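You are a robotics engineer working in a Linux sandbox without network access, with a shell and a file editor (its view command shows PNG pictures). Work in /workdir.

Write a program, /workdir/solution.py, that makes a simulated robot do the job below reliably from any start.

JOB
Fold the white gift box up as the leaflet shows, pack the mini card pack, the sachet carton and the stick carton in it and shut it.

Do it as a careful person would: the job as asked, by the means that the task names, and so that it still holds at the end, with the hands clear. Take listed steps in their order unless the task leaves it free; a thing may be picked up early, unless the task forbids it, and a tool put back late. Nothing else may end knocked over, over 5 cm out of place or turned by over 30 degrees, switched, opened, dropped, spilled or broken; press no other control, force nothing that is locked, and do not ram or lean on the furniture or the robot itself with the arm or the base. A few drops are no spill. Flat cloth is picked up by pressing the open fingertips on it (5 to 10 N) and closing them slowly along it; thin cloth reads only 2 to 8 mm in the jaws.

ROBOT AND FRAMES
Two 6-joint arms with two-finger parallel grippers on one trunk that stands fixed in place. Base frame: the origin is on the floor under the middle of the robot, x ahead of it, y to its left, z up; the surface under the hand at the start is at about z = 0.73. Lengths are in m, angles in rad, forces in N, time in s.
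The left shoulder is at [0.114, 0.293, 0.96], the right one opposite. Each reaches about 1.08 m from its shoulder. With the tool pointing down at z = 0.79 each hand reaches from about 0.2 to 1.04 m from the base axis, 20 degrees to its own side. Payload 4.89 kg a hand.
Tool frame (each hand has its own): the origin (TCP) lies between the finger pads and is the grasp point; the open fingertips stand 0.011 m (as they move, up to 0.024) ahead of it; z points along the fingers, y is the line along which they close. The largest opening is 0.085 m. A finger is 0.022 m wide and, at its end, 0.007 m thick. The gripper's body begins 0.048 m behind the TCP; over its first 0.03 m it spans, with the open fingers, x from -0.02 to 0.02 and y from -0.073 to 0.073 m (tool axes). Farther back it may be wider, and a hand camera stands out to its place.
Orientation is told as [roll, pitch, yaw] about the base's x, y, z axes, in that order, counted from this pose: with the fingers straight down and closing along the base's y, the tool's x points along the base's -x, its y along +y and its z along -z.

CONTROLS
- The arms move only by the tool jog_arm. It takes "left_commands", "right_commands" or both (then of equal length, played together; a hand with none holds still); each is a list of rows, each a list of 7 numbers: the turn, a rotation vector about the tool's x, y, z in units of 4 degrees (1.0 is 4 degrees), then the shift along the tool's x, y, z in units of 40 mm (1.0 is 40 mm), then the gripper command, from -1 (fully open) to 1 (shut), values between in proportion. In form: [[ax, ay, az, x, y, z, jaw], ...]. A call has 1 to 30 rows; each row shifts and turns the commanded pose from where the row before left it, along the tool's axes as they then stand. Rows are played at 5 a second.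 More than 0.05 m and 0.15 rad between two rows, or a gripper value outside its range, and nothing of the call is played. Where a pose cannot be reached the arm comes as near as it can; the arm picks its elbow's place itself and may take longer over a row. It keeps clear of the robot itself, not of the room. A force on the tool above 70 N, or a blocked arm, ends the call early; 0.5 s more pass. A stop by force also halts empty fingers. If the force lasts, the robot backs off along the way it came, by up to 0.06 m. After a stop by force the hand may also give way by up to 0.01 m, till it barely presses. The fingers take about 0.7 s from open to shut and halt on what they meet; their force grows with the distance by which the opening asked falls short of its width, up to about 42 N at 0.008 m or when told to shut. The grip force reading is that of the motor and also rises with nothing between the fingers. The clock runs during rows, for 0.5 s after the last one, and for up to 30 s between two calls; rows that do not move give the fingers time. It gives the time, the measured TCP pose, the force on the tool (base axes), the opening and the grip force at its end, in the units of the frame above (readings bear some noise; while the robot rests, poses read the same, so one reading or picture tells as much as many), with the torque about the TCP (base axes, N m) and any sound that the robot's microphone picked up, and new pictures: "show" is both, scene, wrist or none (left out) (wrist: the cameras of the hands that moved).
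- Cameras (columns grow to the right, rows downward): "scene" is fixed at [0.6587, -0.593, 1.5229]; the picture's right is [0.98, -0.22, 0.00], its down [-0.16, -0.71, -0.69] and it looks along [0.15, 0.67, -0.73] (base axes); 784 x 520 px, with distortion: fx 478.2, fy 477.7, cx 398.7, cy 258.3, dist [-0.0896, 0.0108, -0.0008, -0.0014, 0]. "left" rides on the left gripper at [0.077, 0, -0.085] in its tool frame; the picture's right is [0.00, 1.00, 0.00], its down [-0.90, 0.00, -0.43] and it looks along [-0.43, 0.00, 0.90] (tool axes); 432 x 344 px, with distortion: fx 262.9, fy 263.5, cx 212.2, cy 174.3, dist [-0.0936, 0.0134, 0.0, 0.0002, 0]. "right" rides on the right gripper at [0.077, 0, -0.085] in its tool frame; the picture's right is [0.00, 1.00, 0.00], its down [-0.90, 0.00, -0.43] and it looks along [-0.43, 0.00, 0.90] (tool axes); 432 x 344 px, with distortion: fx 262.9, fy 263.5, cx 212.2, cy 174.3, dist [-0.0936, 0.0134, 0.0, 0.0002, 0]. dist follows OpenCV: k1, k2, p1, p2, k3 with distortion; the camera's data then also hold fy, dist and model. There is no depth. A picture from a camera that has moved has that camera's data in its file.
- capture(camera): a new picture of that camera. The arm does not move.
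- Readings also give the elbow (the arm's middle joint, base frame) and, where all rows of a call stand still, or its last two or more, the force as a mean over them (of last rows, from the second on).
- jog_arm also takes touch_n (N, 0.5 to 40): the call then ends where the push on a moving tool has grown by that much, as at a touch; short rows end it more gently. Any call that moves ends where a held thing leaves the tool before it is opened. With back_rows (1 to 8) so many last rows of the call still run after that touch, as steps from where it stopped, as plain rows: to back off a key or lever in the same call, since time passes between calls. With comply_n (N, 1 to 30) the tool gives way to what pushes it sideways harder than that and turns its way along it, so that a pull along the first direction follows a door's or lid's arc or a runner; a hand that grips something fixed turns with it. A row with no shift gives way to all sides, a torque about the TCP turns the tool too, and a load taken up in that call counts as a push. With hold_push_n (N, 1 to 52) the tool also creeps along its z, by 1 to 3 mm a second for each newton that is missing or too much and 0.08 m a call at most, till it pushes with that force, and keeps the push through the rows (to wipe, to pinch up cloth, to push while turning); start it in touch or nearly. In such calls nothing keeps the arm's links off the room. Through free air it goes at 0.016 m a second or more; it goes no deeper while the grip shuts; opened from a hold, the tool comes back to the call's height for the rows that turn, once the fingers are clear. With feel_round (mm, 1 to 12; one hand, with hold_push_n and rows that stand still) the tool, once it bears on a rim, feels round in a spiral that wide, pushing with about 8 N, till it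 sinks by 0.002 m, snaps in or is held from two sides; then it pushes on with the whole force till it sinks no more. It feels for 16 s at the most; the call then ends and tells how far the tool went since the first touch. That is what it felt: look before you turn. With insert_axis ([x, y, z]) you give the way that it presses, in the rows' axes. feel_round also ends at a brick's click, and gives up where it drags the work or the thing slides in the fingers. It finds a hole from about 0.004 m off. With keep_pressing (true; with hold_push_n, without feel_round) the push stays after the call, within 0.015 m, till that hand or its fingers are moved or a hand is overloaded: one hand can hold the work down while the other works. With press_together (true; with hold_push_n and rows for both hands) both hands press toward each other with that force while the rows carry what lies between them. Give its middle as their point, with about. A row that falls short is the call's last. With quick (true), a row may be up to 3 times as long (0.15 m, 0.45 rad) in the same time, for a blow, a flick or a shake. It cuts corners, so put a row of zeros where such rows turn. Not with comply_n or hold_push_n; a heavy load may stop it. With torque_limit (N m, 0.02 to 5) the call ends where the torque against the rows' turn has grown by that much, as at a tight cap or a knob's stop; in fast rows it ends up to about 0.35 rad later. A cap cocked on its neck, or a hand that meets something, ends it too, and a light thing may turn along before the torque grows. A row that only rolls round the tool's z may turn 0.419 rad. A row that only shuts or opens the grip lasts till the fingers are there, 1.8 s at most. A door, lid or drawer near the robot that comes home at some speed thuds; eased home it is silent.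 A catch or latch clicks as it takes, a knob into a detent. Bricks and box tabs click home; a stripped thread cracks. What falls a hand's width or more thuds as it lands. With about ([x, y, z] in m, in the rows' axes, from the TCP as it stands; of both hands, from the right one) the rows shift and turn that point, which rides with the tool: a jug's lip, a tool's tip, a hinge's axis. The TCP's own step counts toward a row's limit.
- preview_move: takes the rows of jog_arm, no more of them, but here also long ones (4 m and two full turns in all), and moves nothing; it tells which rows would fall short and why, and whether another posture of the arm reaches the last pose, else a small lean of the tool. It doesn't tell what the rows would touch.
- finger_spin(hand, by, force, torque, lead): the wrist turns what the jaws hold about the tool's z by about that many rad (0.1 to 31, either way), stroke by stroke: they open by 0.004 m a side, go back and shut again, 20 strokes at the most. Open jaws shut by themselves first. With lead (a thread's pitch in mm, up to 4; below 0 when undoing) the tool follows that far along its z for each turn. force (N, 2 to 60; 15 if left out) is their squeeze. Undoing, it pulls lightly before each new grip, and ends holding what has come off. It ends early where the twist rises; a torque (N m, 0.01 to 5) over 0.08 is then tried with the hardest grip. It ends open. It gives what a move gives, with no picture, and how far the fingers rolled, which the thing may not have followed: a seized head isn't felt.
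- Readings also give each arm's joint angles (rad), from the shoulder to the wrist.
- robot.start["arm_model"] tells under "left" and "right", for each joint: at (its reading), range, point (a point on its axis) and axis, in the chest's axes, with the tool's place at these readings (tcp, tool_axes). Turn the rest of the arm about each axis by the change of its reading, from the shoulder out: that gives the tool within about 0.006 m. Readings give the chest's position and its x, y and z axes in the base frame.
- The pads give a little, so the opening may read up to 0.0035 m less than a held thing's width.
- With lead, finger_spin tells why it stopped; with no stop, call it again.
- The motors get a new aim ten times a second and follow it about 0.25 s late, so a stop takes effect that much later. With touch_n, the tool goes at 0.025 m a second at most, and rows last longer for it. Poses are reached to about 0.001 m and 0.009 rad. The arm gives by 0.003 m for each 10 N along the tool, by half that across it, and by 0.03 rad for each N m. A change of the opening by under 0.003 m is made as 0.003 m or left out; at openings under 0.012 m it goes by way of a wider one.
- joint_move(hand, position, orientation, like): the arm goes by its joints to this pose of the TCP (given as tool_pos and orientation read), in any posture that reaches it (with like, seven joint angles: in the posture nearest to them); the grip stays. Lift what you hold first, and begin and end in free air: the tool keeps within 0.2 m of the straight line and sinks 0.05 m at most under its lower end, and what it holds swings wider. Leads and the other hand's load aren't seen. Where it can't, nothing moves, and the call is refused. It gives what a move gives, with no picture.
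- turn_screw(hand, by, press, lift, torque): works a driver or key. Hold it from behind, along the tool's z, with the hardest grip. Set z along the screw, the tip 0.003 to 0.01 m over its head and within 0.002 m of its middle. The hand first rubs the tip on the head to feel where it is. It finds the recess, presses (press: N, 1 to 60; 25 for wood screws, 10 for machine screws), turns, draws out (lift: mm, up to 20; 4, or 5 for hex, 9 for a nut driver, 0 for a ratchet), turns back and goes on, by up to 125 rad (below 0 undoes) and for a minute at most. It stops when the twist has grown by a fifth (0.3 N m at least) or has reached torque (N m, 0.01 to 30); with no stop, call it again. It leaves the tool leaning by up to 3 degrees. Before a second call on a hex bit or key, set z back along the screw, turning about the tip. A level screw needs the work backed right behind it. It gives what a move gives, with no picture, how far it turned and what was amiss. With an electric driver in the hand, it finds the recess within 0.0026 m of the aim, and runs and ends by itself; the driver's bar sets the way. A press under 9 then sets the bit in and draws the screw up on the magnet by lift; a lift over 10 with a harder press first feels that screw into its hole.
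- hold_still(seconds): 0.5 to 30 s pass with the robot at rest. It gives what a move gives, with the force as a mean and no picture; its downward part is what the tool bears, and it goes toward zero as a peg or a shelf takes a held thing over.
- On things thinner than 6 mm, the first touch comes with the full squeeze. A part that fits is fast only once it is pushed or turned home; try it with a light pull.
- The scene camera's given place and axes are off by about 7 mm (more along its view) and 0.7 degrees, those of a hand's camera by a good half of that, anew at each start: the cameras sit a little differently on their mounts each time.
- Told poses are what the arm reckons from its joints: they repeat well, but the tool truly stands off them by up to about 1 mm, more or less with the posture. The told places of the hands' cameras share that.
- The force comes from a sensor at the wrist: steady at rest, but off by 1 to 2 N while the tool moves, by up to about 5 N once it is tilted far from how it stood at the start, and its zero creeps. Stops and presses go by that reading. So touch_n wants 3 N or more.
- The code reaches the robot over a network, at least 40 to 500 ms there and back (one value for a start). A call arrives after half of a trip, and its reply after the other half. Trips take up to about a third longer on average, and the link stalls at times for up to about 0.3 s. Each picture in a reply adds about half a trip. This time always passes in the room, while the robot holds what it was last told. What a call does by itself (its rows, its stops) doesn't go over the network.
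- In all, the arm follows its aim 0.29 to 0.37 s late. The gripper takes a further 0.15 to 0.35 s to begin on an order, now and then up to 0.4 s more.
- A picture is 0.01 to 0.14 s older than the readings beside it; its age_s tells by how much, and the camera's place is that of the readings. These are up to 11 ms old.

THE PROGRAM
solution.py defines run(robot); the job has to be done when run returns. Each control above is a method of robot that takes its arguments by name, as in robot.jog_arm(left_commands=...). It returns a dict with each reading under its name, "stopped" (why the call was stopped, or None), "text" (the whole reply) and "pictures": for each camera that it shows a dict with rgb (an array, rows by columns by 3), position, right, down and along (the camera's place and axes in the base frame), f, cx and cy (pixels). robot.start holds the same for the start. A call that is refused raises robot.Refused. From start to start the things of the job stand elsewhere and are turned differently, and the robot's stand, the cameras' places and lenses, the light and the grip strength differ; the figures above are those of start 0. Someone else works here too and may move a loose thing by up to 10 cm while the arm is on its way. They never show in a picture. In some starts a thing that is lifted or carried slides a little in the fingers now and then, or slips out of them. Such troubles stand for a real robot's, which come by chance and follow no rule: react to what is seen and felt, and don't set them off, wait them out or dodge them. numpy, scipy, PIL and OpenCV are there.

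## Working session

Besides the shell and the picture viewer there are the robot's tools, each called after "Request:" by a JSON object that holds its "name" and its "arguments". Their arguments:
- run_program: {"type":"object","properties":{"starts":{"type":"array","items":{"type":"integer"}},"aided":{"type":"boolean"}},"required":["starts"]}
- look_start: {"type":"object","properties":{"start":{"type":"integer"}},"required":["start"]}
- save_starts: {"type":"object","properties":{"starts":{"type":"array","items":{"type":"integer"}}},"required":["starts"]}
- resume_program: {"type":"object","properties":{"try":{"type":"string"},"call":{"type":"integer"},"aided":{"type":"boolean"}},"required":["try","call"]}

Start 0 reads:
time: 0.0
left_tool_pos: [0.443, 0.4375, 1.0044]
left_orientation: [0.0, 0.0, 0.0]
left_force: [0.0, 0.0, 0.0]
left_torque: [0.0, 0.0, 0.0]
left_grip_width: 0.0852
left_grip_force: 0.2
left_joint angles: [-0.403, -0.271, 0.0, 2.161, 1.89, 1.571, -0.403]
left_elbow: [-0.0411, 0.3691, 1.37]
right_tool_pos: [0.5596, -0.0278, 1.0455]
right_orientation: [0.002, 0.0, -0.002]
right_force: [0.0, 0.0, 0.0]
right_torque: [0.0, 0.0, 0.0]
right_grip_width: 0.0852
right_grip_force: 0.0
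right_joint angles: [0.454, 0.326, 0.0, 1.438, 1.765, 1.571, 0.454]
right_elbow: [0.179, -0.3539, 1.363]
chest position: [-0.0, -0.0002, 0.9599]
chest axes: [[1.0, -0.0004, 0.0], [0.0004, 1.0, 0.0], [0.0, 0.0, 1.0]]
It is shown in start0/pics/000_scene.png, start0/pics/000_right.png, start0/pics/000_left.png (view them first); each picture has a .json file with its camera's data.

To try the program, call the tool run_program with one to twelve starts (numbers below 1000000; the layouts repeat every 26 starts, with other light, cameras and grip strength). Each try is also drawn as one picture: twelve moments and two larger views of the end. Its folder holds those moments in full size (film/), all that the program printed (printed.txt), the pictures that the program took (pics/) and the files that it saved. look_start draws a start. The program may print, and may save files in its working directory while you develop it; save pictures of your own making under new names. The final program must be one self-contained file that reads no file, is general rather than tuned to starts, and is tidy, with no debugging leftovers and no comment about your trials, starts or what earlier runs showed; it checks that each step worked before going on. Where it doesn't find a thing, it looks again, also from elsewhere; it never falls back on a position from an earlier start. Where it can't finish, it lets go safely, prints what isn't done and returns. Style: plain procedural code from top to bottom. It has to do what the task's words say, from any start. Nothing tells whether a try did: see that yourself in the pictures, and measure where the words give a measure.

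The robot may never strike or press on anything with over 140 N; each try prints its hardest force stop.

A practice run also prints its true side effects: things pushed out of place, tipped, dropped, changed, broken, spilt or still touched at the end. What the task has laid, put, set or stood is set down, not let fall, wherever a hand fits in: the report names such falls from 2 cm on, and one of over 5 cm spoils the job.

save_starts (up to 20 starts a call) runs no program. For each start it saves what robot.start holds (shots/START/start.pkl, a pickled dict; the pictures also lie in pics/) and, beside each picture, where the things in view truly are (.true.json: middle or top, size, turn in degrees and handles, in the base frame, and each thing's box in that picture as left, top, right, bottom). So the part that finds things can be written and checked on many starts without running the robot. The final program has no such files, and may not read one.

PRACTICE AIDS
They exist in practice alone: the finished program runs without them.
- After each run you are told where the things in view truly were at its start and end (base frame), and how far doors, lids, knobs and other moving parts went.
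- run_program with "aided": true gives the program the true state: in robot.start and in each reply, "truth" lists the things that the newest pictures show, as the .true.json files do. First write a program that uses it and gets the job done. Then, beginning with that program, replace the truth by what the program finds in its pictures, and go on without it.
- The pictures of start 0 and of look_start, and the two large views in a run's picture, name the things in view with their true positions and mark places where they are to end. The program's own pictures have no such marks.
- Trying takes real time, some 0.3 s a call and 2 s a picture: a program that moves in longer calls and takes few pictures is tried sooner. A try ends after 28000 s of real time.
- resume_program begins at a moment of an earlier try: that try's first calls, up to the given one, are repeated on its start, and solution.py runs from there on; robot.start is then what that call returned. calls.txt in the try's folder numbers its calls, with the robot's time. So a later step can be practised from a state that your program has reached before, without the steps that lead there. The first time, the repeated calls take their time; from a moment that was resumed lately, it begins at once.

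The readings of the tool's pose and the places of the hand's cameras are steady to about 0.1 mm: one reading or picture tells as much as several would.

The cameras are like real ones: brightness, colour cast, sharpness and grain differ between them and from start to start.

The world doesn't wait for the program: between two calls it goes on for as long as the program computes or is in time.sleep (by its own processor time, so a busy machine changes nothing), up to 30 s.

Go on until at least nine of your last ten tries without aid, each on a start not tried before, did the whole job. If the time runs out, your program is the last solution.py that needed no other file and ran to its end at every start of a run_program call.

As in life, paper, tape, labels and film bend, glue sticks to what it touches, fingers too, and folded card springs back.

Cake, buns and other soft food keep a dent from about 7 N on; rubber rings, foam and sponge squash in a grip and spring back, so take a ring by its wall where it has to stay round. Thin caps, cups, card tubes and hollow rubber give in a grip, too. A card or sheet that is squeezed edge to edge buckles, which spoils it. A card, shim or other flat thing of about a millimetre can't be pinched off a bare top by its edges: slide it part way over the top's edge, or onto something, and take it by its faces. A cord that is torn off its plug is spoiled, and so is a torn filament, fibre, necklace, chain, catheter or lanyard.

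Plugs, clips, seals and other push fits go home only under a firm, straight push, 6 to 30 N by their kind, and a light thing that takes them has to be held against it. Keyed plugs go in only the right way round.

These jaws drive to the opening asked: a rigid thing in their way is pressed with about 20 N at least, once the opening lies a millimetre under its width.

```bash
cd /workdir; ls -laR . | head -50; cat start0/pics/*.json; nproc; free -g; python3 -V; pip list 2>/dev/null | head -80
```

```text
.:
total 16
drwxr-xr-x  4 agent agent 4096 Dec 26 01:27 .
drwxr-xr-x 22 root  root  4096 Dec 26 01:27 ..
drwxr-xr-x  2 agent agent 4096 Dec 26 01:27 pics
drwxr-xr-x  3 agent agent 4096 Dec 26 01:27 start0

./pics:
total 8
drwxr-xr-x 2 agent agent 4096 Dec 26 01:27 .
drwxr-xr-x 4 agent agent 4096 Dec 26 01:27 ..

./start0:
total 12
drwxr-xr-x 3 agent agent 4096 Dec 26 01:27 .
drwxr-xr-x 4 agent agent 4096 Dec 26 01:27 ..
drwxr-xr-x 2 agent agent 4096 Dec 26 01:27 pics

./start0/pics:
total 960
drwxr-xr-x 2 agent agent   4096 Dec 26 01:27 .
drwxr-xr-x 3 agent agent   4096 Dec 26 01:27 ..
-rw-r--r-- 1 agent agent    272 Jan  1  1970 000_left.json
-rw-r--r-- 1 agent agent 231256 Jan  1  1970 000_left.png
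-rw-r--r-- 1 agent agent    272 Jan  1  1970 000_right.json
-rw-r--r-- 1 agent agent 221483 Jan  1  1970 000_right.png
-rw-r--r-- 1 agent agent    277 Jan  1  1970 000_scene.json
-rw-r--r-- 1 agent agent 500209 Jan  1  1970 000_scene.png
{"position": [0.3651, 0.4376, 1.0898], "right": [0.0022, 1.0, -0.0003], "down": [0.9031, -0.0018, 0.4295], "along": [0.4295, -0.0012, -0.9031], "f": 262.9, "cx": 212.2, "cy": 174.3, "fy": 263.5, "dist": [-0.0936, 0.0134, 0.0, 0.0002, 0], "model": "radial", "age_s": 0.043}{"position": [0.4831, -0.0272, 1.1306], "right": [0.0029, 1.0, 0.0006], "down": [0.9031, -0.0028, 0.4295], "along": [0.4295, -0.0007, -0.9031], "f": 262.9, "cx": 212.2, "cy": 174.3, "fy": 263.5, "dist": [-0.0936, 0.0134, 0.0, 0.0002, 0], "model": "radial", "age_s": 0.032}{"position": [0.6587, -0.593, 1.5229], "right": [0.9764, -0.2158, 0.0], "down": [-0.1571, -0.7106, -0.6859], "along": [0.148, 0.6697, -0.7277], "f": 478.2, "cx": 398.7, "cy": 258.3, "fy": 477.7, "dist": [-0.0896, 0.0108, -0.0008, -0.0014, 0], "model": "radial", "age_s": 0.032}2
               total        used        free      shared  buff/cache   available
Mem:               3           0           3           0           0           3
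Swap:              0           0           0
Python 3.13.15
```

View /workdir/start0/pics/000_scene.png

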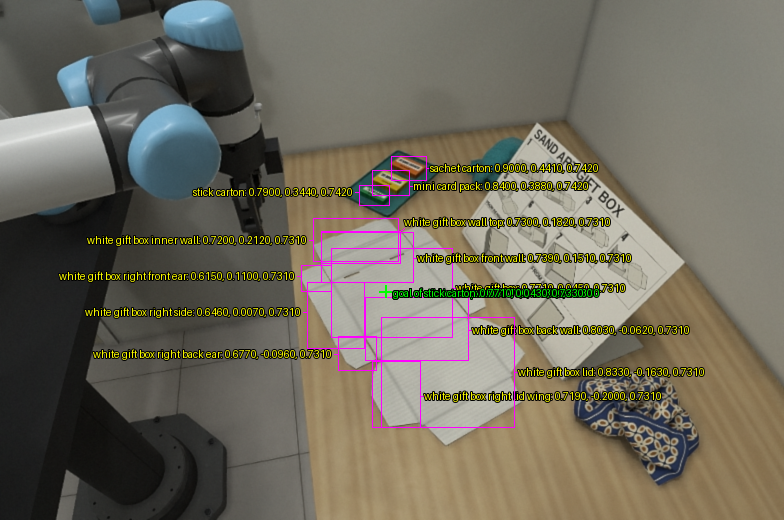

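View /workdir/start0/pics/000_right.png

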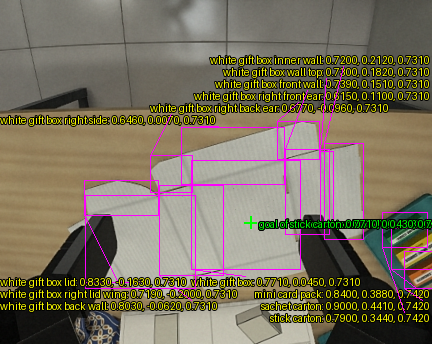

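View /workdir/start0/pics/000_left.png

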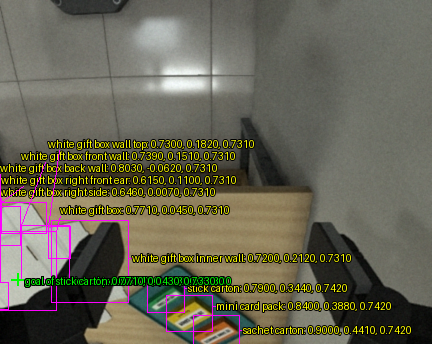

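Request:
{"name": "save_starts", "arguments": {"starts": [0,1,2,3,4,5,6,7,8,9,10,11,12,13,14,15,16,17,18,19]}}

```text
shots/0: start.pkl, pics/000_scene.true.json, pics/000_right.true.json, pics/000_left.true.json
shots/1: start.pkl, pics/000_scene.true.json, pics/000_right.true.json, pics/000_left.true.json
shots/2: start.pkl, pics/000_scene.true.json, pics/000_right.true.json, pics/000_left.true.json
shots/3: start.pkl, pics/000_scene.true.json, pics/000_right.true.json, pics/000_left.true.json
shots/4: start.pkl, pics/000_scene.true.json, pics/000_right.true.json, pics/000_left.true.json
shots/5: start.pkl, pics/000_scene.true.json, pics/000_right.true.json, pics/000_left.true.json
shots/6: start.pkl, pics/000_scene.true.json, pics/000_right.true.json, pics/000_left.true.json
shots/7: start.pkl, pics/000_scene.true.json, pics/000_right.true.json, pics/000_left.true.json
shots/8: start.pkl, pics/000_scene.true.json, pics/000_right.true.json, pics/000_left.true.json
shots/9: start.pkl, pics/000_scene.true.json, pics/000_right.true.json, pics/000_left.true.json
shots/10: start.pkl, pics/000_scene.true.json, pics/000_right.true.json, pics/000_left.true.json
shots/11: start.pkl, pics/000_scene.true.json, pics/000_right.true.json, pics/000_left.true.json
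shots/12: start.pkl, pics/000_scene.true.json, pics/000_right.true.json, pics/000_left.true.json
shots/13: start.pkl, pics/000_scene.true.json, pics/000_right.true.json, pics/000_left.true.json
shots/14: start.pkl, pics/000_scene.true.json, pics/000_right.true.json, pics/000_left.true.json
shots/15: start.pkl, pics/000_scene.true.json, pics/000_right.true.json, pics/000_left.true.json
shots/16: start.pkl, pics/000_scene.true.json, pics/000_right.true.json, pics/000_left.true.json
shots/17: start.pkl, pics/000_scene.true.json, pics/000_right.true.json, pics/000_left.true.json
shots/18: start.pkl, pics/000_scene.true.json, pics/000_right.true.json, pics/000_left.true.json
shots/19: start.pkl, pics/000_scene.true.json, pics/000_right.true.json, pics/000_left.true.json
```

Request:
{"name": "save_starts", "arguments": {"starts": [20,21,22,23,24,25]}}

```text
shots/20: start.pkl, pics/000_scene.true.json, pics/000_right.true.json, pics/000_left.true.json
shots/21: start.pkl, pics/000_scene.true.json, pics/000_right.true.json, pics/000_left.true.json
shots/22: start.pkl, pics/000_scene.true.json, pics/000_right.true.json, pics/000_left.true.json
shots/23: start.pkl, pics/000_scene.true.json, pics/000_right.true.json, pics/000_left.true.json
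shots/24: start.pkl, pics/000_scene.true.json, pics/000_right.true.json, pics/000_left.true.json
shots/25: start.pkl, pics/000_scene.true.json, pics/000_right.true.json, pics/000_left.true.json
```

```bash
cd /workdir; ls -la shots/0 shots/0/pics; cat shots/0/pics/000_scene.true.json; python3 -c "
import pickle
d=pickle.load(open('shots/0/start.pkl','rb'))
for k,v in d.items():
    if k=='pictures':
        for c,p in v.items(): print(c,{a:(b if a!='rgb' else b.shape) for a,b in p.items()})
    else: print(k,repr(v))
"; python3 -c "
import sys,pkgutil
print([m.name for m in pkgutil.iter_modules() if 'site-packages' in getattr(m.module_finder,'path','')])"; which gcc g++ cc
```

```text
shots/0:
total 2084
drwxr-xr-x  3 agent agent    4096 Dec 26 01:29 .
drwxr-xr-x 28 agent agent    4096 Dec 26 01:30 ..
drwxr-xr-x  2 agent agent    4096 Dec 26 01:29 pics
-rw-r--r--  1 agent agent 2119644 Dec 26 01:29 start.pkl

shots/0/pics:
total 952
drwxr-xr-x 2 agent agent   4096 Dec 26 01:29 .
drwxr-xr-x 3 agent agent   4096 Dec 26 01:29 ..
-rw-r--r-- 1 agent agent    272 Jan  1  1970 000_left.json
-rw-r--r-- 1 agent agent 225470 Jan  1  1970 000_left.png
-rw-r--r-- 1 agent agent   2833 Jan  1  1970 000_left.true.json
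-rw-r--r-- 1 agent agent    272 Jan  1  1970 000_right.json
-rw-r--r-- 1 agent agent 209991 Jan  1  1970 000_right.png
-rw-r--r-- 1 agent agent   2930 Jan  1  1970 000_right.true.json
-rw-r--r-- 1 agent agent    277 Jan  1  1970 000_scene.json
-rw-r--r-- 1 agent agent 495639 Jan  1  1970 000_scene.png
-rw-r--r-- 1 agent agent   2932 Jan  1  1970 000_scene.true.json
{"time_s": 0.0, "things": [{"name": "white gift box", "centre": [0.771, 0.045, 0.731], "size": [0.203, 0.163, 0.003], "yaw": -163.0, "tilt": 0, "foot_top_z": [0.73, 0.733], "box": [331, 248, 452, 337]}, {"name": "mini card pack", "centre": [0.84, 0.388, 0.742], "size": [0.08, 0.052, 0.016], "yaw": -49.0, "tilt": 0, "foot_top_z": [0.734, 0.75], "box": [372, 170, 409, 195]}, {"name": "white gift box inside", "top": [0.771, 0.043, 0.733], "size": [0.176, 0.126], "yaw": -163.0}, {"name": "sachet carton", "centre": [0.9, 0.441, 0.742], "size": [0.085, 0.048, 0.016], "yaw": -50.0, "tilt": 0, "foot_top_z": [0.734, 0.75], "box": [391, 156, 426, 180]}, {"name": "stick carton", "centre": [0.79, 0.344, 0.742], "size": [0.075, 0.026, 0.016], "yaw": -48.0, "tilt": 0, "foot_top_z": [0.734, 0.75], "box": [359, 185, 389, 205]}, {"name": "white gift box right side", "centre": [0.646, 0.007, 0.731], "moves": "turns", "axis": [-0.29, 0.96, 0.0], "pivot": [0.673, 0.015, 0.731], "now": 0.0, "shut_open": [90.0, 0.0], "box": [307, 282, 364, 348]}, {"name": "white gift box right back ear", "centre": [0.677, -0.096, 0.731], "handles": [[0.687, -0.116, 0.731]], "moves": "turns", "axis": [-0.96, -0.29, 0.0], "pivot": [0.667, -0.068, 0.731], "now": 0.0, "shut_open": [90.0, 0.0], "box": [338, 336, 376, 370]}, {"name": "white gift box right front ear", "centre": [0.615, 0.11, 0.731], "handles": [[0.612, 0.133, 0.731]], "moves": "turns", "axis":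 [0.96, 0.29, 0.0], "pivot": [0.623, 0.082, 0.731], "now": -0.0, "shut_open": [90.0, 0.0], "box": [301, 265, 331, 291]}, {"name": "white gift box right lid wing", "centre": [0.719, -0.2, 0.731], "handles": [[0.705, -0.219, 0.731]], "moves": "turns", "axis": [-0.29, 0.96, 0.0], "pivot": [0.74, -0.191, 0.731], "now": 0.0, "shut_open": [90.0, 0.0], "box": [372, 361, 420, 427]}, {"name": "white gift box back wall", "centre": [0.803, -0.062, 0.731], "moves": "turns", "axis": [-0.96, -0.29, 0.0], "pivot": [0.794, -0.034, 0.731], "now": -0.0, "shut_open": [90.0, 0.0], "box": [365, 297, 468, 360]}, {"name": "white gift box front wall", "centre": [0.739, 0.151, 0.731], "moves": "turns", "axis": [0.96, 0.29, 0.0], "pivot": [0.747, 0.123, 0.731], "now": -0.0, "shut_open": [90.0, 0.0], "box": [321, 232, 413, 282]}, {"name": "white gift box wall top", "centre": [0.73, 0.182, 0.731], "moves": "turns", "axis": [0.96, 0.29, 0.0], "pivot": [0.731, 0.178, 0.731], "now": -0.0, "shut_open": [90.0, 0.0], "box": [321, 231, 400, 263]}, {"name": "white gift box inner wall", "centre": [0.72, 0.212, 0.731], "handles": [[0.715, 0.232, 0.731]], "moves": "turns", "axis": [0.96, 0.29, 0.0], "pivot": [0.729, 0.185, 0.731], "now": -0.0, "shut_open": [90.0, 0.0], "box": [313, 218, 398, 261]}, {"name": "white gift box lid", "centre": [0.833, -0.163, 0.731], "moves": "turns", "axis": [-0.96, -0.29, 0.0], "pivot": [0.811, -0.089, 0.731], "now": 0.0, "shut_open": [90.0, 0.0], "box": [381, 317, 514, 427]}]}stopped None
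text 'time: 0.0\nleft_tool_pos: [0.443, 0.4375, 1.0044]\nleft_orientation: [0.0, 0.0, 0.0]\nleft_force: [0.0, 0.0, 0.0]\nleft_torque: [0.0, 0.0, 0.0]\nleft_grip_width: 0.0852\nleft_grip_force: 0.2\nleft_joint angles: [-0.403, -0.271, 0.0, 2.161, 1.89, 1.571, -0.403]\nleft_elbow: [-0.0411, 0.3691, 1.37]\nright_tool_pos: [0.5596, -0.0278, 1.0455]\nright_orientation: [0.002, 0.0, -0.002]\nright_force: [0.0, 0.0, 0.0]\nright_torque: [0.0, 0.0, 0.0]\nright_grip_width: 0.0852\nright_grip_force: 0.0\nright_joint angles: [0.454, 0.326, 0.0, 1.438, 1.765, 1.571, 0.454]\nright_elbow: [0.179, -0.3539, 1.363]\nchest position: [-0.0, -0.0002, 0.9599]\nchest axes: [[1.0, -0.0004, 0.0], [0.0004, 1.0, 0.0], [0.0, 0.0, 1.0]]'
time 0.0
left_tool_pos [0.443, 0.4375, 1.0044]
left_orientation [0.0, 0.0, 0.0]
left_force [0.0, 0.0, 0.0]
left_torque [0.0, 0.0, 0.0]
left_grip_width 0.0852
left_grip_force 0.2
left_joint angles [-0.403, -0.271, 0.0, 2.161, 1.89, 1.571, -0.403]
left_elbow [-0.0411, 0.3691, 1.37]
right_tool_pos [0.5596, -0.0278, 1.0455]
right_orientation [0.002, 0.0, -0.002]
right_force [0.0, 0.0, 0.0]
right_torque [0.0, 0.0, 0.0]
right_grip_width 0.0852
right_grip_force 0.0
right_joint angles [0.454, 0.326, 0.0, 1.438, 1.765, 1.571, 0.454]
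right_elbow [0.179, -0.3539, 1.363]
chest position [-0.0, -0.0002, 0.9599]
chest axes [[1.0, -0.0004, 0.0], [0.0004, 1.0, 0.0], [0.0, 0.0, 1.0]]
scene {'position': array([ 0.6587, -0.593 ,  1.5229]), 'right': array([ 0.9764, -0.2158,  0.    ]), 'down': array([-0.1571, -0.7106, -0.6859]), 'along': array([ 0.148 ,  0.6697, -0.7277]), 'f': 478.2, 'cx': 398.7, 'cy': 258.3, 'fy': 477.7, 'dist': array([-0.0896,  0.0108, -0.0008, -0.0014,  0.    ]), 'model': 'radial', 'age_s': 0.032, 'rgb': (520, 784, 3)}
right {'position': array([ 0.4831, -0.0272,  1.1306]), 'right': array([2.9e-03, 1.0e+00, 6.0e-04]), 'down': array([ 0.9031, -0.0028,  0.4295]), 'along': array([ 4.295e-01, -7.000e-04, -9.031e-01]), 'f': 262.9, 'cx': 212.2, 'cy': 174.3, 'fy': 263.5, 'dist': array([-0.0936,  0.0134,  0.    ,  0.0002,  0.    ]), 'model': 'radial', 'age_s': 0.032, 'rgb': (344, 432, 3)}
left {'position': array([0.3651, 0.4376, 1.0898]), 'right': array([ 2.2e-03,  1.0e+00, -3.0e-04]), 'down': array([ 0.9031, -0.0018,  0.4295]), 'along': array([ 0.4295, -0.0012, -0.9031]), 'f': 262.9, 'cx': 212.2, 'cy': 174.3, 'fy': 263.5, 'dist': array([-0.0936,  0.0134,  0.    ,  0.0002,  0.    ]), 'model': 'radial', 'age_s': 0.043, 'rgb': (344, 432, 3)}
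arm_model {'left': {'at': [-0.40369, -0.27, 0.0, 2.16037, 1.89054, 1.57062, -0.40387], 'range': [[-2.96706, 2.96706], [-1.65806, 1.95477], [0.0, 0.0], [0.03491, 2.86234], [-1.15192, 4.76475], [-2.96706, 2.96706], [-3.05433, 3.05433]], 'point': [[0.06, 0.42, 0.0], [0.1142, 0.2931, 0.0], [0.1142, 0.2931, 0.0], [-0.0415, 0.369, 0.4096], [0.3008, 0.5152, 0.2865], [0.3506, 0.3984, 0.2865], [0.4426, 0.4377, 0.1865]], 'axis': [[0.0, 0.0, -1.0], [-0.3928, 0.9196, 0.0], [0.0, 0.0, 0.0], [-0.3928, 0.9196, 0.0], [0.3928, -0.9196, 0.0], [0.9196, 0.3928, 0.0002], [-0.0002, 0.0, 1.0]], 'slides': [False, False, False, False, False, False, False], 'tcp': [0.4427, 0.4377, 0.0444], 'tool_axes': [[-1.0, 0.0002, -0.0002], [0.0002, 1.0, 0.0], [0.0002, 0.0, -1.0]]}, 'right': {'at': [0.45309, 0.32603, 0.0, 1.43815, 1.76453, 1.5701, 0.45413], 'range': [[-2.96706, 2.96706], [-1.65806, 1.95477], [0.0, 0.0], [0.03491, 2.86234], [-1.15192, 4.76475], [-2.96706, 2.96706], [-3.05433, 3.05433]], 'point': [[0.06, -0.42, 0.0], [-0.0004, -0.2959, 0.0], [-0.0004, -0.2959, 0.0], [0.1793, -0.3541, 0.4026], [0.5252, -0.1857, 0.3273], [0.4696, -0.0715, 0.3273], [0.5595, -0.0277, 0.2273]], 'axis': [[0.0, 0.0, 1.0], [-0.4378, 0.8991, 0.0], [0.0, 0.0, 0.0], [-0.4378, 0.8991, 0.0], [0.4378, -0.8991, 0.0], [-0.8991, -0.4378, -0.0004], [0.0, 0.0009, -1.0]], 'slides': [False, False, False, False, False, False, False], 'tcp': [0.5595, -0.0275, 0.0853], 'tool_axes': [[-1.0, 0.0011, 0.0], [0.0011, 1.0, 0.0009], [0.0, 0.0009, -1.0]]}}
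['OpenGL', 'PIL', 'absl', 'etils', 'fsspec', 'glfw', 'importlib_resources', 'mujoco', 'numpy', 'scipy', 'typing_extensions', 'zipp']which: no gcc in (/usr/local/sbin:/usr/local/bin:/usr/sbin:/usr/bin:/sbin:/bin)
which: no g++ in (/usr/local/sbin:/usr/local/bin:/usr/sbin:/usr/bin:/sbin:/bin)
which: no cc in (/usr/local/sbin:/usr/local/bin:/usr/sbin:/usr/bin:/sbin:/bin)
```

View /workdir/shots/0/pics/000_scene.png

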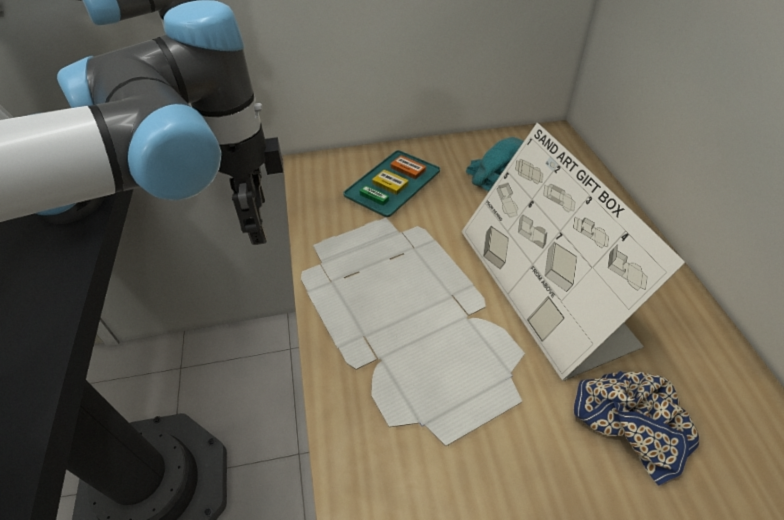

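View /workdir/dev/m1.png

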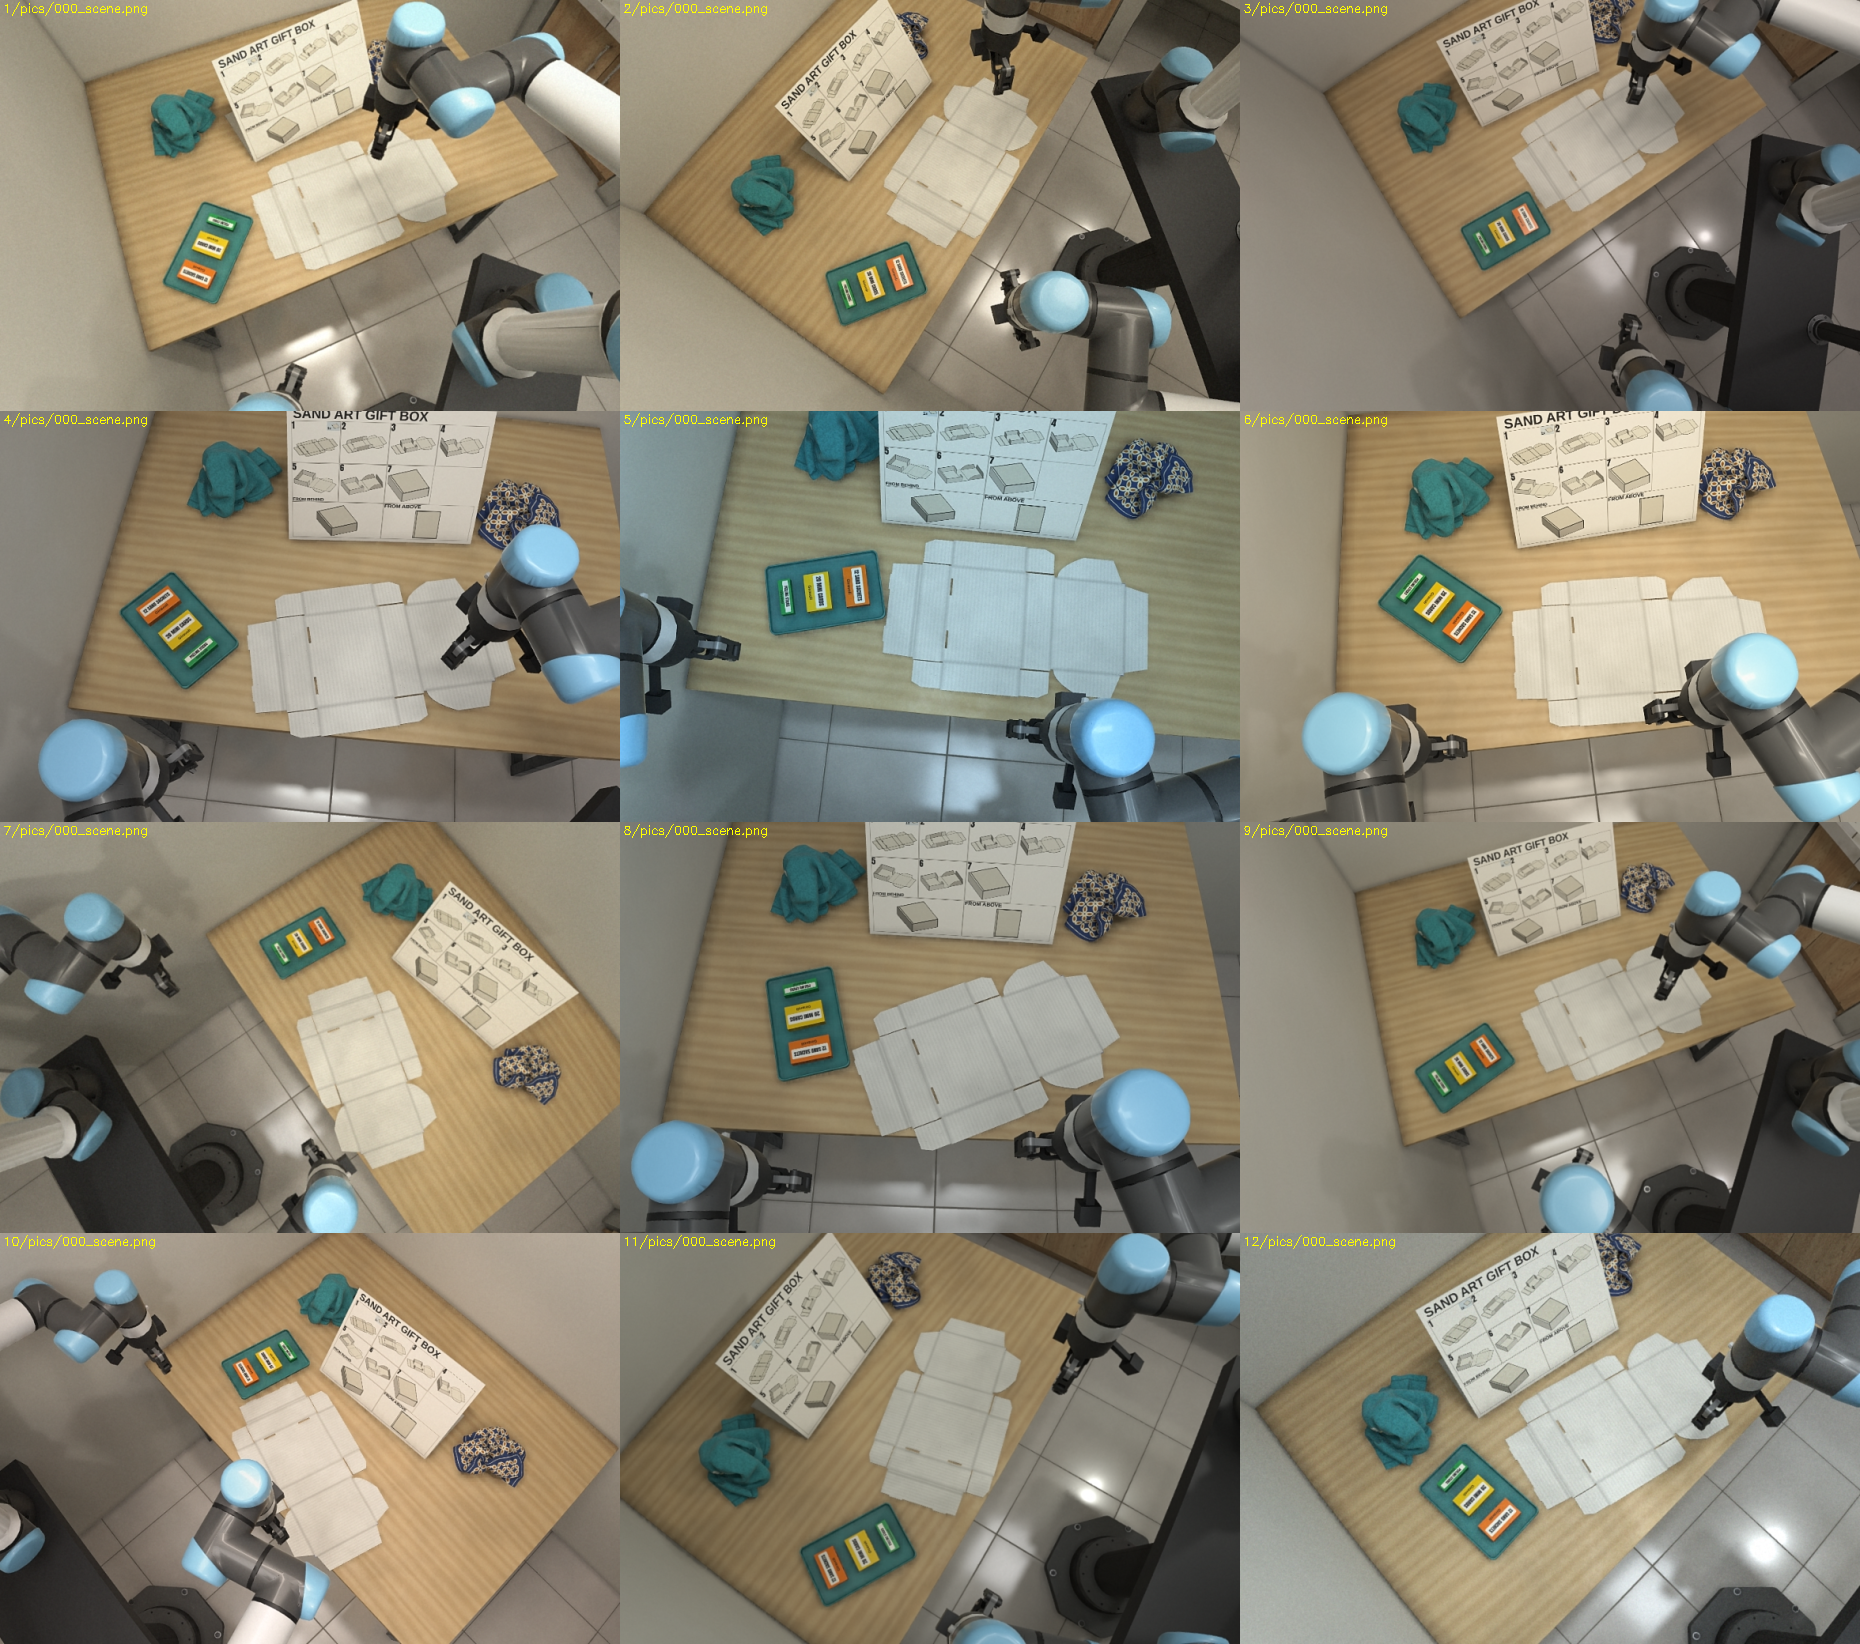

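View /workdir/dev/m2.png

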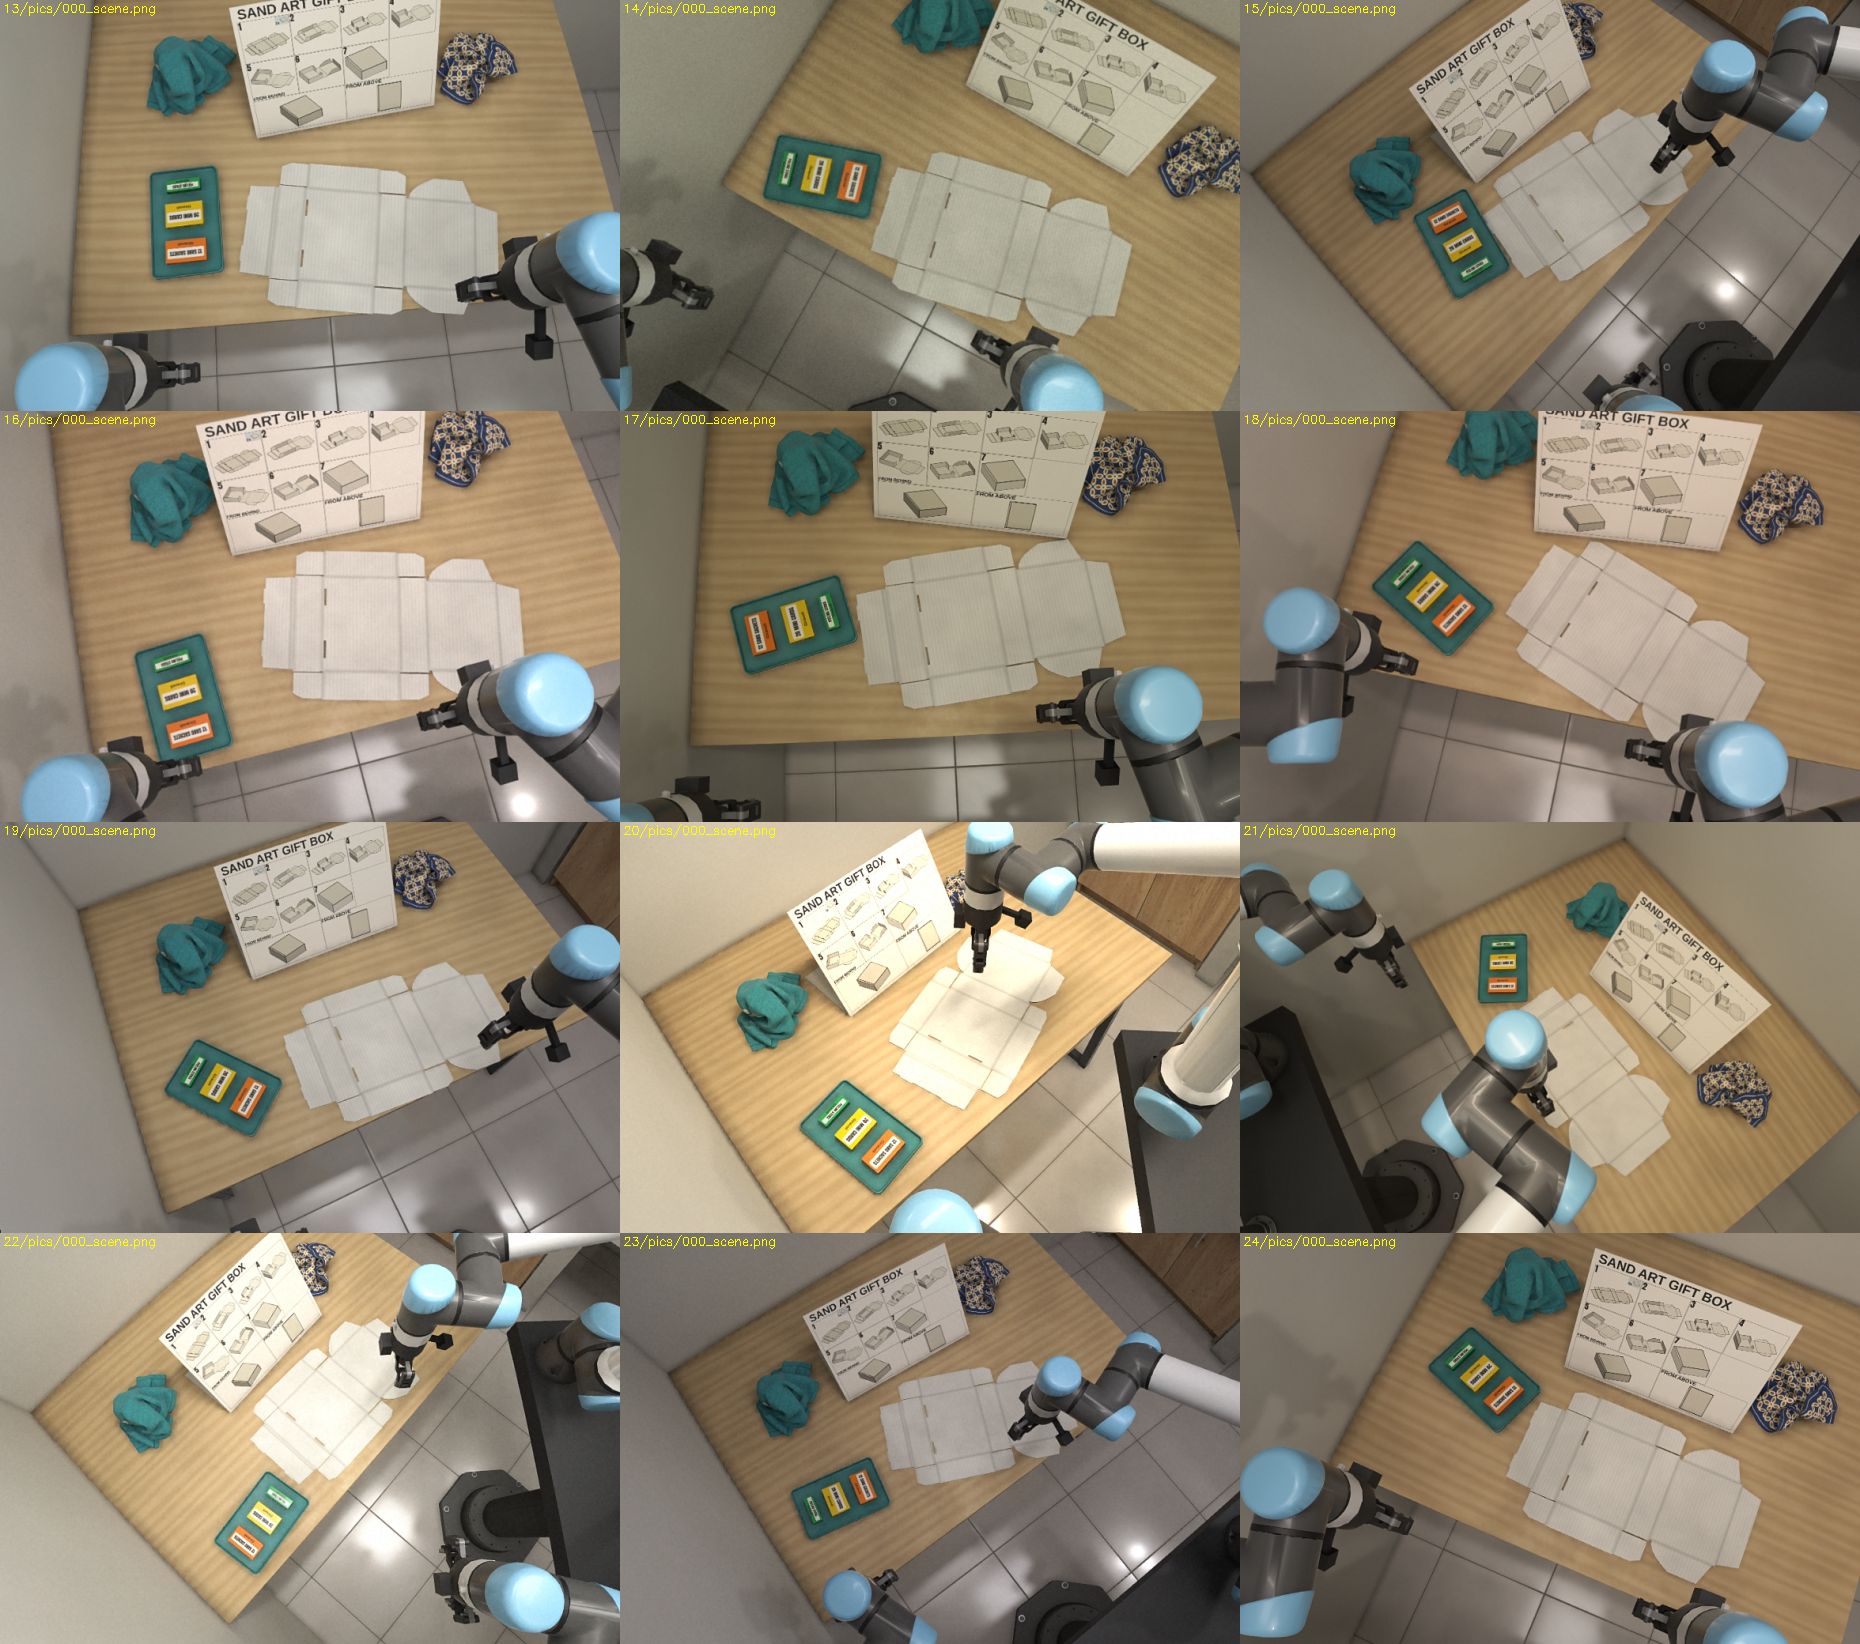

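```bash
cd /workdir; python3 - <<'E'
import json,pickle
for i in range(26):
    t=json.load(open(f'shots/{i}/pics/000_scene.true.json'))['things']
    d=pickle.load(open(f'shots/{i}/start.pkl','rb'))
    print(i,[ (x['name'][:4],x['centre'],x['yaw']) for x in t if 'size' in x and 'centre' in x], d['pictures']['scene']['position'])
print(set((x['name'],tuple(x['size'])) for i in range(26) for x in json.load(open(f'shots/{i}/pics/000_scene.true.json'))['things'] if 'size' in x))
print(set(x['name'] for i in range(26) for c in ('scene','left','right') for x in json.load(open(f'shots/{i}/pics/000_{c}.true.json'))['things']))
for i in range(0,26,3):
    d=pickle.load(open(f'shots/{i}/start.pkl','rb'))
    print(d['left_tool_pos'],d['left_orientation'],d['right_tool_pos'],d['right_orientation'],d['chest position'],d['chest axes'][0], d['pictures']['left']['f'], d['arm_model']['left']['point'][0])
E
```

```text
0 [('whit', [0.771, 0.045, 0.731], -163.0), ('mini', [0.84, 0.388, 0.742], -49.0), ('sach', [0.9, 0.441, 0.742], -50.0), ('stic', [0.79, 0.344, 0.742], -48.0)] [ 0.6587 -0.593   1.5229]
1 [('whit', [0.554, -0.578, 0.731], 133.0), ('mini', [0.801, -0.339, 0.742], 2.0), ('sach', [0.798, -0.259, 0.742], 1.0), ('stic', [0.803, -0.406, 0.742], 3.0)] [ 0.4509 -0.1415  1.7125]
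2 [('whit', [0.661, -0.377, 0.731], 136.0), ('mini', [0.944, -0.113, 0.742], 99.0), ('sach', [0.865, -0.126, 0.742], 98.0), ('stic', [1.01, -0.102, 0.742], 100.0)] [0.8009 0.024  1.7321]
3 [('whit', [0.695, -0.421, 0.731], 134.0), ('mini', [0.89, -0.117, 0.742], 130.0), ('sach', [0.829, -0.168, 0.742], 129.0), ('stic', [0.941, -0.074, 0.742], 131.0), ('box ', [0.912, -0.635, 0.863], -143.0)] [ 0.7292 -0.105   1.782 ]
4 [('whit', [0.686, -0.357, 0.731], 148.0), ('mini', [0.95, -0.117, 0.742], -86.0), ('sach', [1.03, -0.112, 0.742], -87.0), ('stic', [0.883, -0.121, 0.742], -85.0)] [ 0.4533 -0.081   1.736 ]
5 [('whit', [0.778, -0.005, 0.731], 180.0), ('mini', [0.794, 0.345, 0.742], -166.0), ('sach', [0.814, 0.267, 0.742], -167.0), ('stic', [0.777, 0.41, 0.742], -165.0), ('gift', [0.797, 0.333, 0.736], -166.0)] [0.5516 0.087  1.7616]
6 [('whit', [0.748, 0.012, 0.731], 178.0), ('mini', [0.887, 0.376, 0.742], 139.0), ('sach', [0.835, 0.316, 0.742], 138.0), ('stic', [0.931, 0.427, 0.742], 140.0)] [0.4687 0.1577 1.7714]
7 [('whit', [0.803, 0.065, 0.731], 163.0), ('mini', [0.844, 0.438, 0.742], -95.0), ('sach', [0.924, 0.431, 0.742], -96.0), ('stic', [0.777, 0.443, 0.742], -94.0)] [0.6268 0.0203 1.8139]
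8 [('whit', [0.782, 0.043, 0.731], -157.0), ('mini', [0.863, 0.374, 0.742], 106.0), ('sach', [0.786, 0.352, 0.742], 105.0), ('stic', [0.928, 0.391, 0.742], 107.0), ('gift', [0.852, 0.37, 0.736], 106.0)] [0.4657 0.0901 1.7219]
9 [('whit', [0.656, -0.39, 0.731], 139.0), ('mini', [0.929, -0.084, 0.742], 153.0), ('sach', [0.893, -0.155, 0.742], 152.0), ('stic', [0.96, -0.024, 0.742], 154.0)] [0.5852 0.0535 1.74  ]
10 [('whit', [0.779, 0.053, 0.731], 165.0), ('mini', [0.906, 0.329, 0.742], 78.0), ('sach', [0.828, 0.345, 0.742], 77.0), ('stic', [0.972, 0.315, 0.742], 79.0), ('gift', [0.894, 0.331, 0.736], 78.0)] [ 0.4897 -0.3065  2.0416]
11 [('whit', [0.754, 0.051, 0.731], -166.0), ('mini', [0.754, 0.411, 0.742], -29.0), ('sach', [0.793, 0.481, 0.742], -30.0), ('stic', [0.722, 0.352, 0.742], -28.0), ('gift', [0.76, 0.421, 0.736], -29.0)] [0.5764 0.3887 1.7335]
12 [('whit', [0.806, 0.021, 0.731], 167.0), ('mini', [0.891, 0.336, 0.742], 94.0), ('sach', [0.812, 0.33, 0.742], 93.0), ('stic', [0.958, 0.341, 0.742], 95.0)] [0.5975 0.349  1.7445]
13 [('whit', [0.786, 0.074, 0.731], 170.0), ('mini', [0.856, 0.401, 0.742], 92.0), ('sach', [0.776, 0.398, 0.742], 91.0), ('stic', [0.923, 0.404, 0.742], 93.0), ('gift', [0.844, 0.401, 0.736], 92.0)] [0.5439 0.1504 1.7395]
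14 [('whit', [0.734, 0.149, 0.731], -169.0), ('mini', [0.688, 0.512, 0.742], -163.0), ('sach', [0.711, 0.435, 0.742], -164.0), ('stic', [0.669, 0.576, 0.742], -162.0), ('gift', [0.692, 0.5, 0.736], -163.0)] [0.5903 0.1891 1.8377]
15 [('whit', [0.769, 0.062, 0.731], 168.0), ('mini', [0.879, 0.327, 0.742], -105.0), ('sach', [0.956, 0.305, 0.742], -106.0), ('stic', [0.815, 0.344, 0.742], -104.0)] [0.5621 0.3437 1.7249]
16 [('whit', [0.779, 0.104, 0.731], 165.0), ('mini', [0.727, 0.496, 0.742], 94.0), ('sach', [0.647, 0.491, 0.742], 93.0), ('stic', [0.794, 0.5, 0.742], 95.0), ('gift', [0.715, 0.496, 0.736], 94.0)] [0.5764 0.2562 1.7786]
17 [('whit', [0.796, 0.04, 0.731], -173.0), ('mini', [0.813, 0.372, 0.742], 15.0), ('sach', [0.792, 0.449, 0.742], 14.0), ('stic', [0.831, 0.307, 0.742], 16.0), ('gift', [0.81, 0.383, 0.736], 15.0)] [0.5874 0.1091 1.7792]
18 [('whit', [0.812, 0.048, 0.731], 159.0), ('mini', [0.806, 0.445, 0.742], 151.0), ('sach', [0.768, 0.376, 0.742], 150.0), ('stic', [0.839, 0.504, 0.742], 152.0), ('gift', [0.801, 0.435, 0.736], 151.0)] [0.531  0.1115 1.804 ]
19 [('whit', [0.78, 0.064, 0.731], 176.0), ('mini', [0.841, 0.441, 0.742], 130.0), ('sach', [0.779, 0.39, 0.742], 129.0), ('stic', [0.892, 0.484, 0.742], 131.0)] [0.4885 0.345  1.7379]
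20 [('whit', [0.515, -0.587, 0.731], 153.0), ('mini', [0.755, -0.301, 0.742], 55.0), ('sach', [0.689, -0.255, 0.742], 54.0), ('stic', [0.81, -0.339, 0.742], 56.0)] [0.5501 0.0307 1.6841]
21 [('whit', [0.792, -0.005, 0.731], -176.0), ('mini', [0.787, 0.353, 0.742], 149.0), ('sach', [0.746, 0.284, 0.742], 148.0), ('stic', [0.821, 0.41, 0.742], 150.0), ('gift', [0.781, 0.342, 0.736], 149.0)] [ 0.6044 -0.2309  1.7238]
22 [('whit', [0.756, -0.331, 0.731], 134.0), ('mini', [0.932, -0.037, 0.742], -39.0), ('sach', [0.983, 0.025, 0.742], -40.0), ('stic', [0.89, -0.088, 0.742], -38.0)] [0.7813 0.0211 1.7522]
23 [('whit', [0.801, -0.004, 0.731], 156.0), ('mini', [0.818, 0.39, 0.742], 169.0), ('sach', [0.802, 0.311, 0.742], 168.0), ('stic', [0.831, 0.455, 0.742], 170.0)] [0.4525 0.333  2.1205]
24 [('whit', [0.792, 0.102, 0.731], 179.0), ('mini', [0.895, 0.46, 0.742], 160.0), ('sach', [0.867, 0.385, 0.742], 159.0), ('stic', [0.919, 0.523, 0.742], 161.0)] [0.5712 0.1283 1.7986]
25 [('whit', [0.771, -0.003, 0.731], -176.0), ('mini', [0.832, 0.352, 0.742], 89.0), ('sach', [0.752, 0.354, 0.742], 88.0), ('stic', [0.899, 0.35, 0.742], 90.0), ('gift', [0.82, 0.352, 0.736], 89.0)] [-0.2734 -1.5203  1.9111]
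{('white gift box', (0.203, 0.163, 0.003)), ('box leaflet', (0.42, 0.193, 0.265)), ('stick carton', (0.075, 0.026, 0.016)), ('sachet carton', (0.085, 0.048, 0.016)), ('white gift box inside', (0.176, 0.126)), ('mini card pack', (0.08, 0.052, 0.016)), ('gift tray', (0.15, 0.24, 0.012))}
{'white gift box right back ear', 'white gift box inner wall', 'gift tray', 'white gift box right lid wing', 'stick carton', 'white gift box left front ear', 'box leaflet', 'white gift box left side', 'white gift box inside', 'mini card pack', 'white gift box right front ear', 'white gift box lid flap', 'white gift box left back ear', 'white gift box back wall', 'white gift box left lid wing', 'white gift box right side', 'white gift box wall top', 'white gift box lid', 'white gift box', 'sachet carton', 'white gift box front wall'}
[0.443, 0.4375, 1.0044] [0.0, 0.0, 0.0] [0.5596, -0.0278, 1.0455] [0.002, 0.0, -0.002] [-0.0, -0.0002, 0.9599] [1.0, -0.0004, 0.0] 262.9 [0.06, 0.42, 0.0]
[0.5557, 0.074, 1.0543] [0.0, 0.0, 0.0] [0.6143, -0.5088, 1.0365] [0.0, 0.002, 0.0] [0.0, -0.0001, 0.96] [1.0, 0.0, 0.0] 262.9 [0.06, 0.42, 0.0]
[0.5397, 0.3458, 1.0162] [0.0, 0.0, -0.001] [0.558, -0.0526, 1.0028] [0.0, -0.002, 0.0] [0.0002, -0.0, 0.9599] [1.0, -0.0004, 0.0] 262.9 [0.06, 0.42, 0.0]
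[0.5561, 0.0729, 1.0409] [0.0, 0.0, 0.0] [0.5344, -0.4185, 1.0007] [0.0, 0.0, 0.0] [-0.0002, 0.0001, 0.9601] [1.0, 0.0, 0.0] 262.9 [0.06, 0.42, 0.0]
[0.4926, 0.4191, 0.979] [0.0, 0.0, 0.0] [0.6406, -0.0888, 0.9652] [0.0, 0.0, -0.002] [-0.0, 0.0001, 0.96] [1.0, -0.0004, 0.0] 262.9 [0.06, 0.42, 0.0]
[0.439, 0.3483, 1.0469] [0.0, 0.0, -0.001] [0.6409, -0.0881, 0.9718] [-0.002, 0.0, 0.0] [0.0, -0.0001, 0.96] [1.0, -0.0004, 0.0] 262.9 [0.06, 0.42, 0.0]
[0.6134, 0.4161, 0.9774] [-0.002, -0.002, -0.002] [0.5576, -0.0576, 1.0534] [0.0, 0.0, -0.002] [0.0001, -0.0, 0.9601] [1.0, -0.0004, 0.0] 262.9 [0.06, 0.42, 0.0]
[0.5152, 0.348, 0.9649] [0.0, 0.0, -0.002] [0.6394, -0.0775, 1.0154] [-0.002, 0.0, 0.0] [-0.0002, -0.0, 0.9599] [1.0, -0.0004, 0.0] 262.9 [0.06, 0.42, 0.0]
[0.5303, 0.4188, 1.0354] [0.0, 0.0, -0.003] [0.556, -0.0714, 1.0509] [0.002, 0.0, -0.002] [0.0, 0.0001, 0.9599] [1.0, -0.0004, 0.0] 262.9 [0.06, 0.42, 0.0]
```

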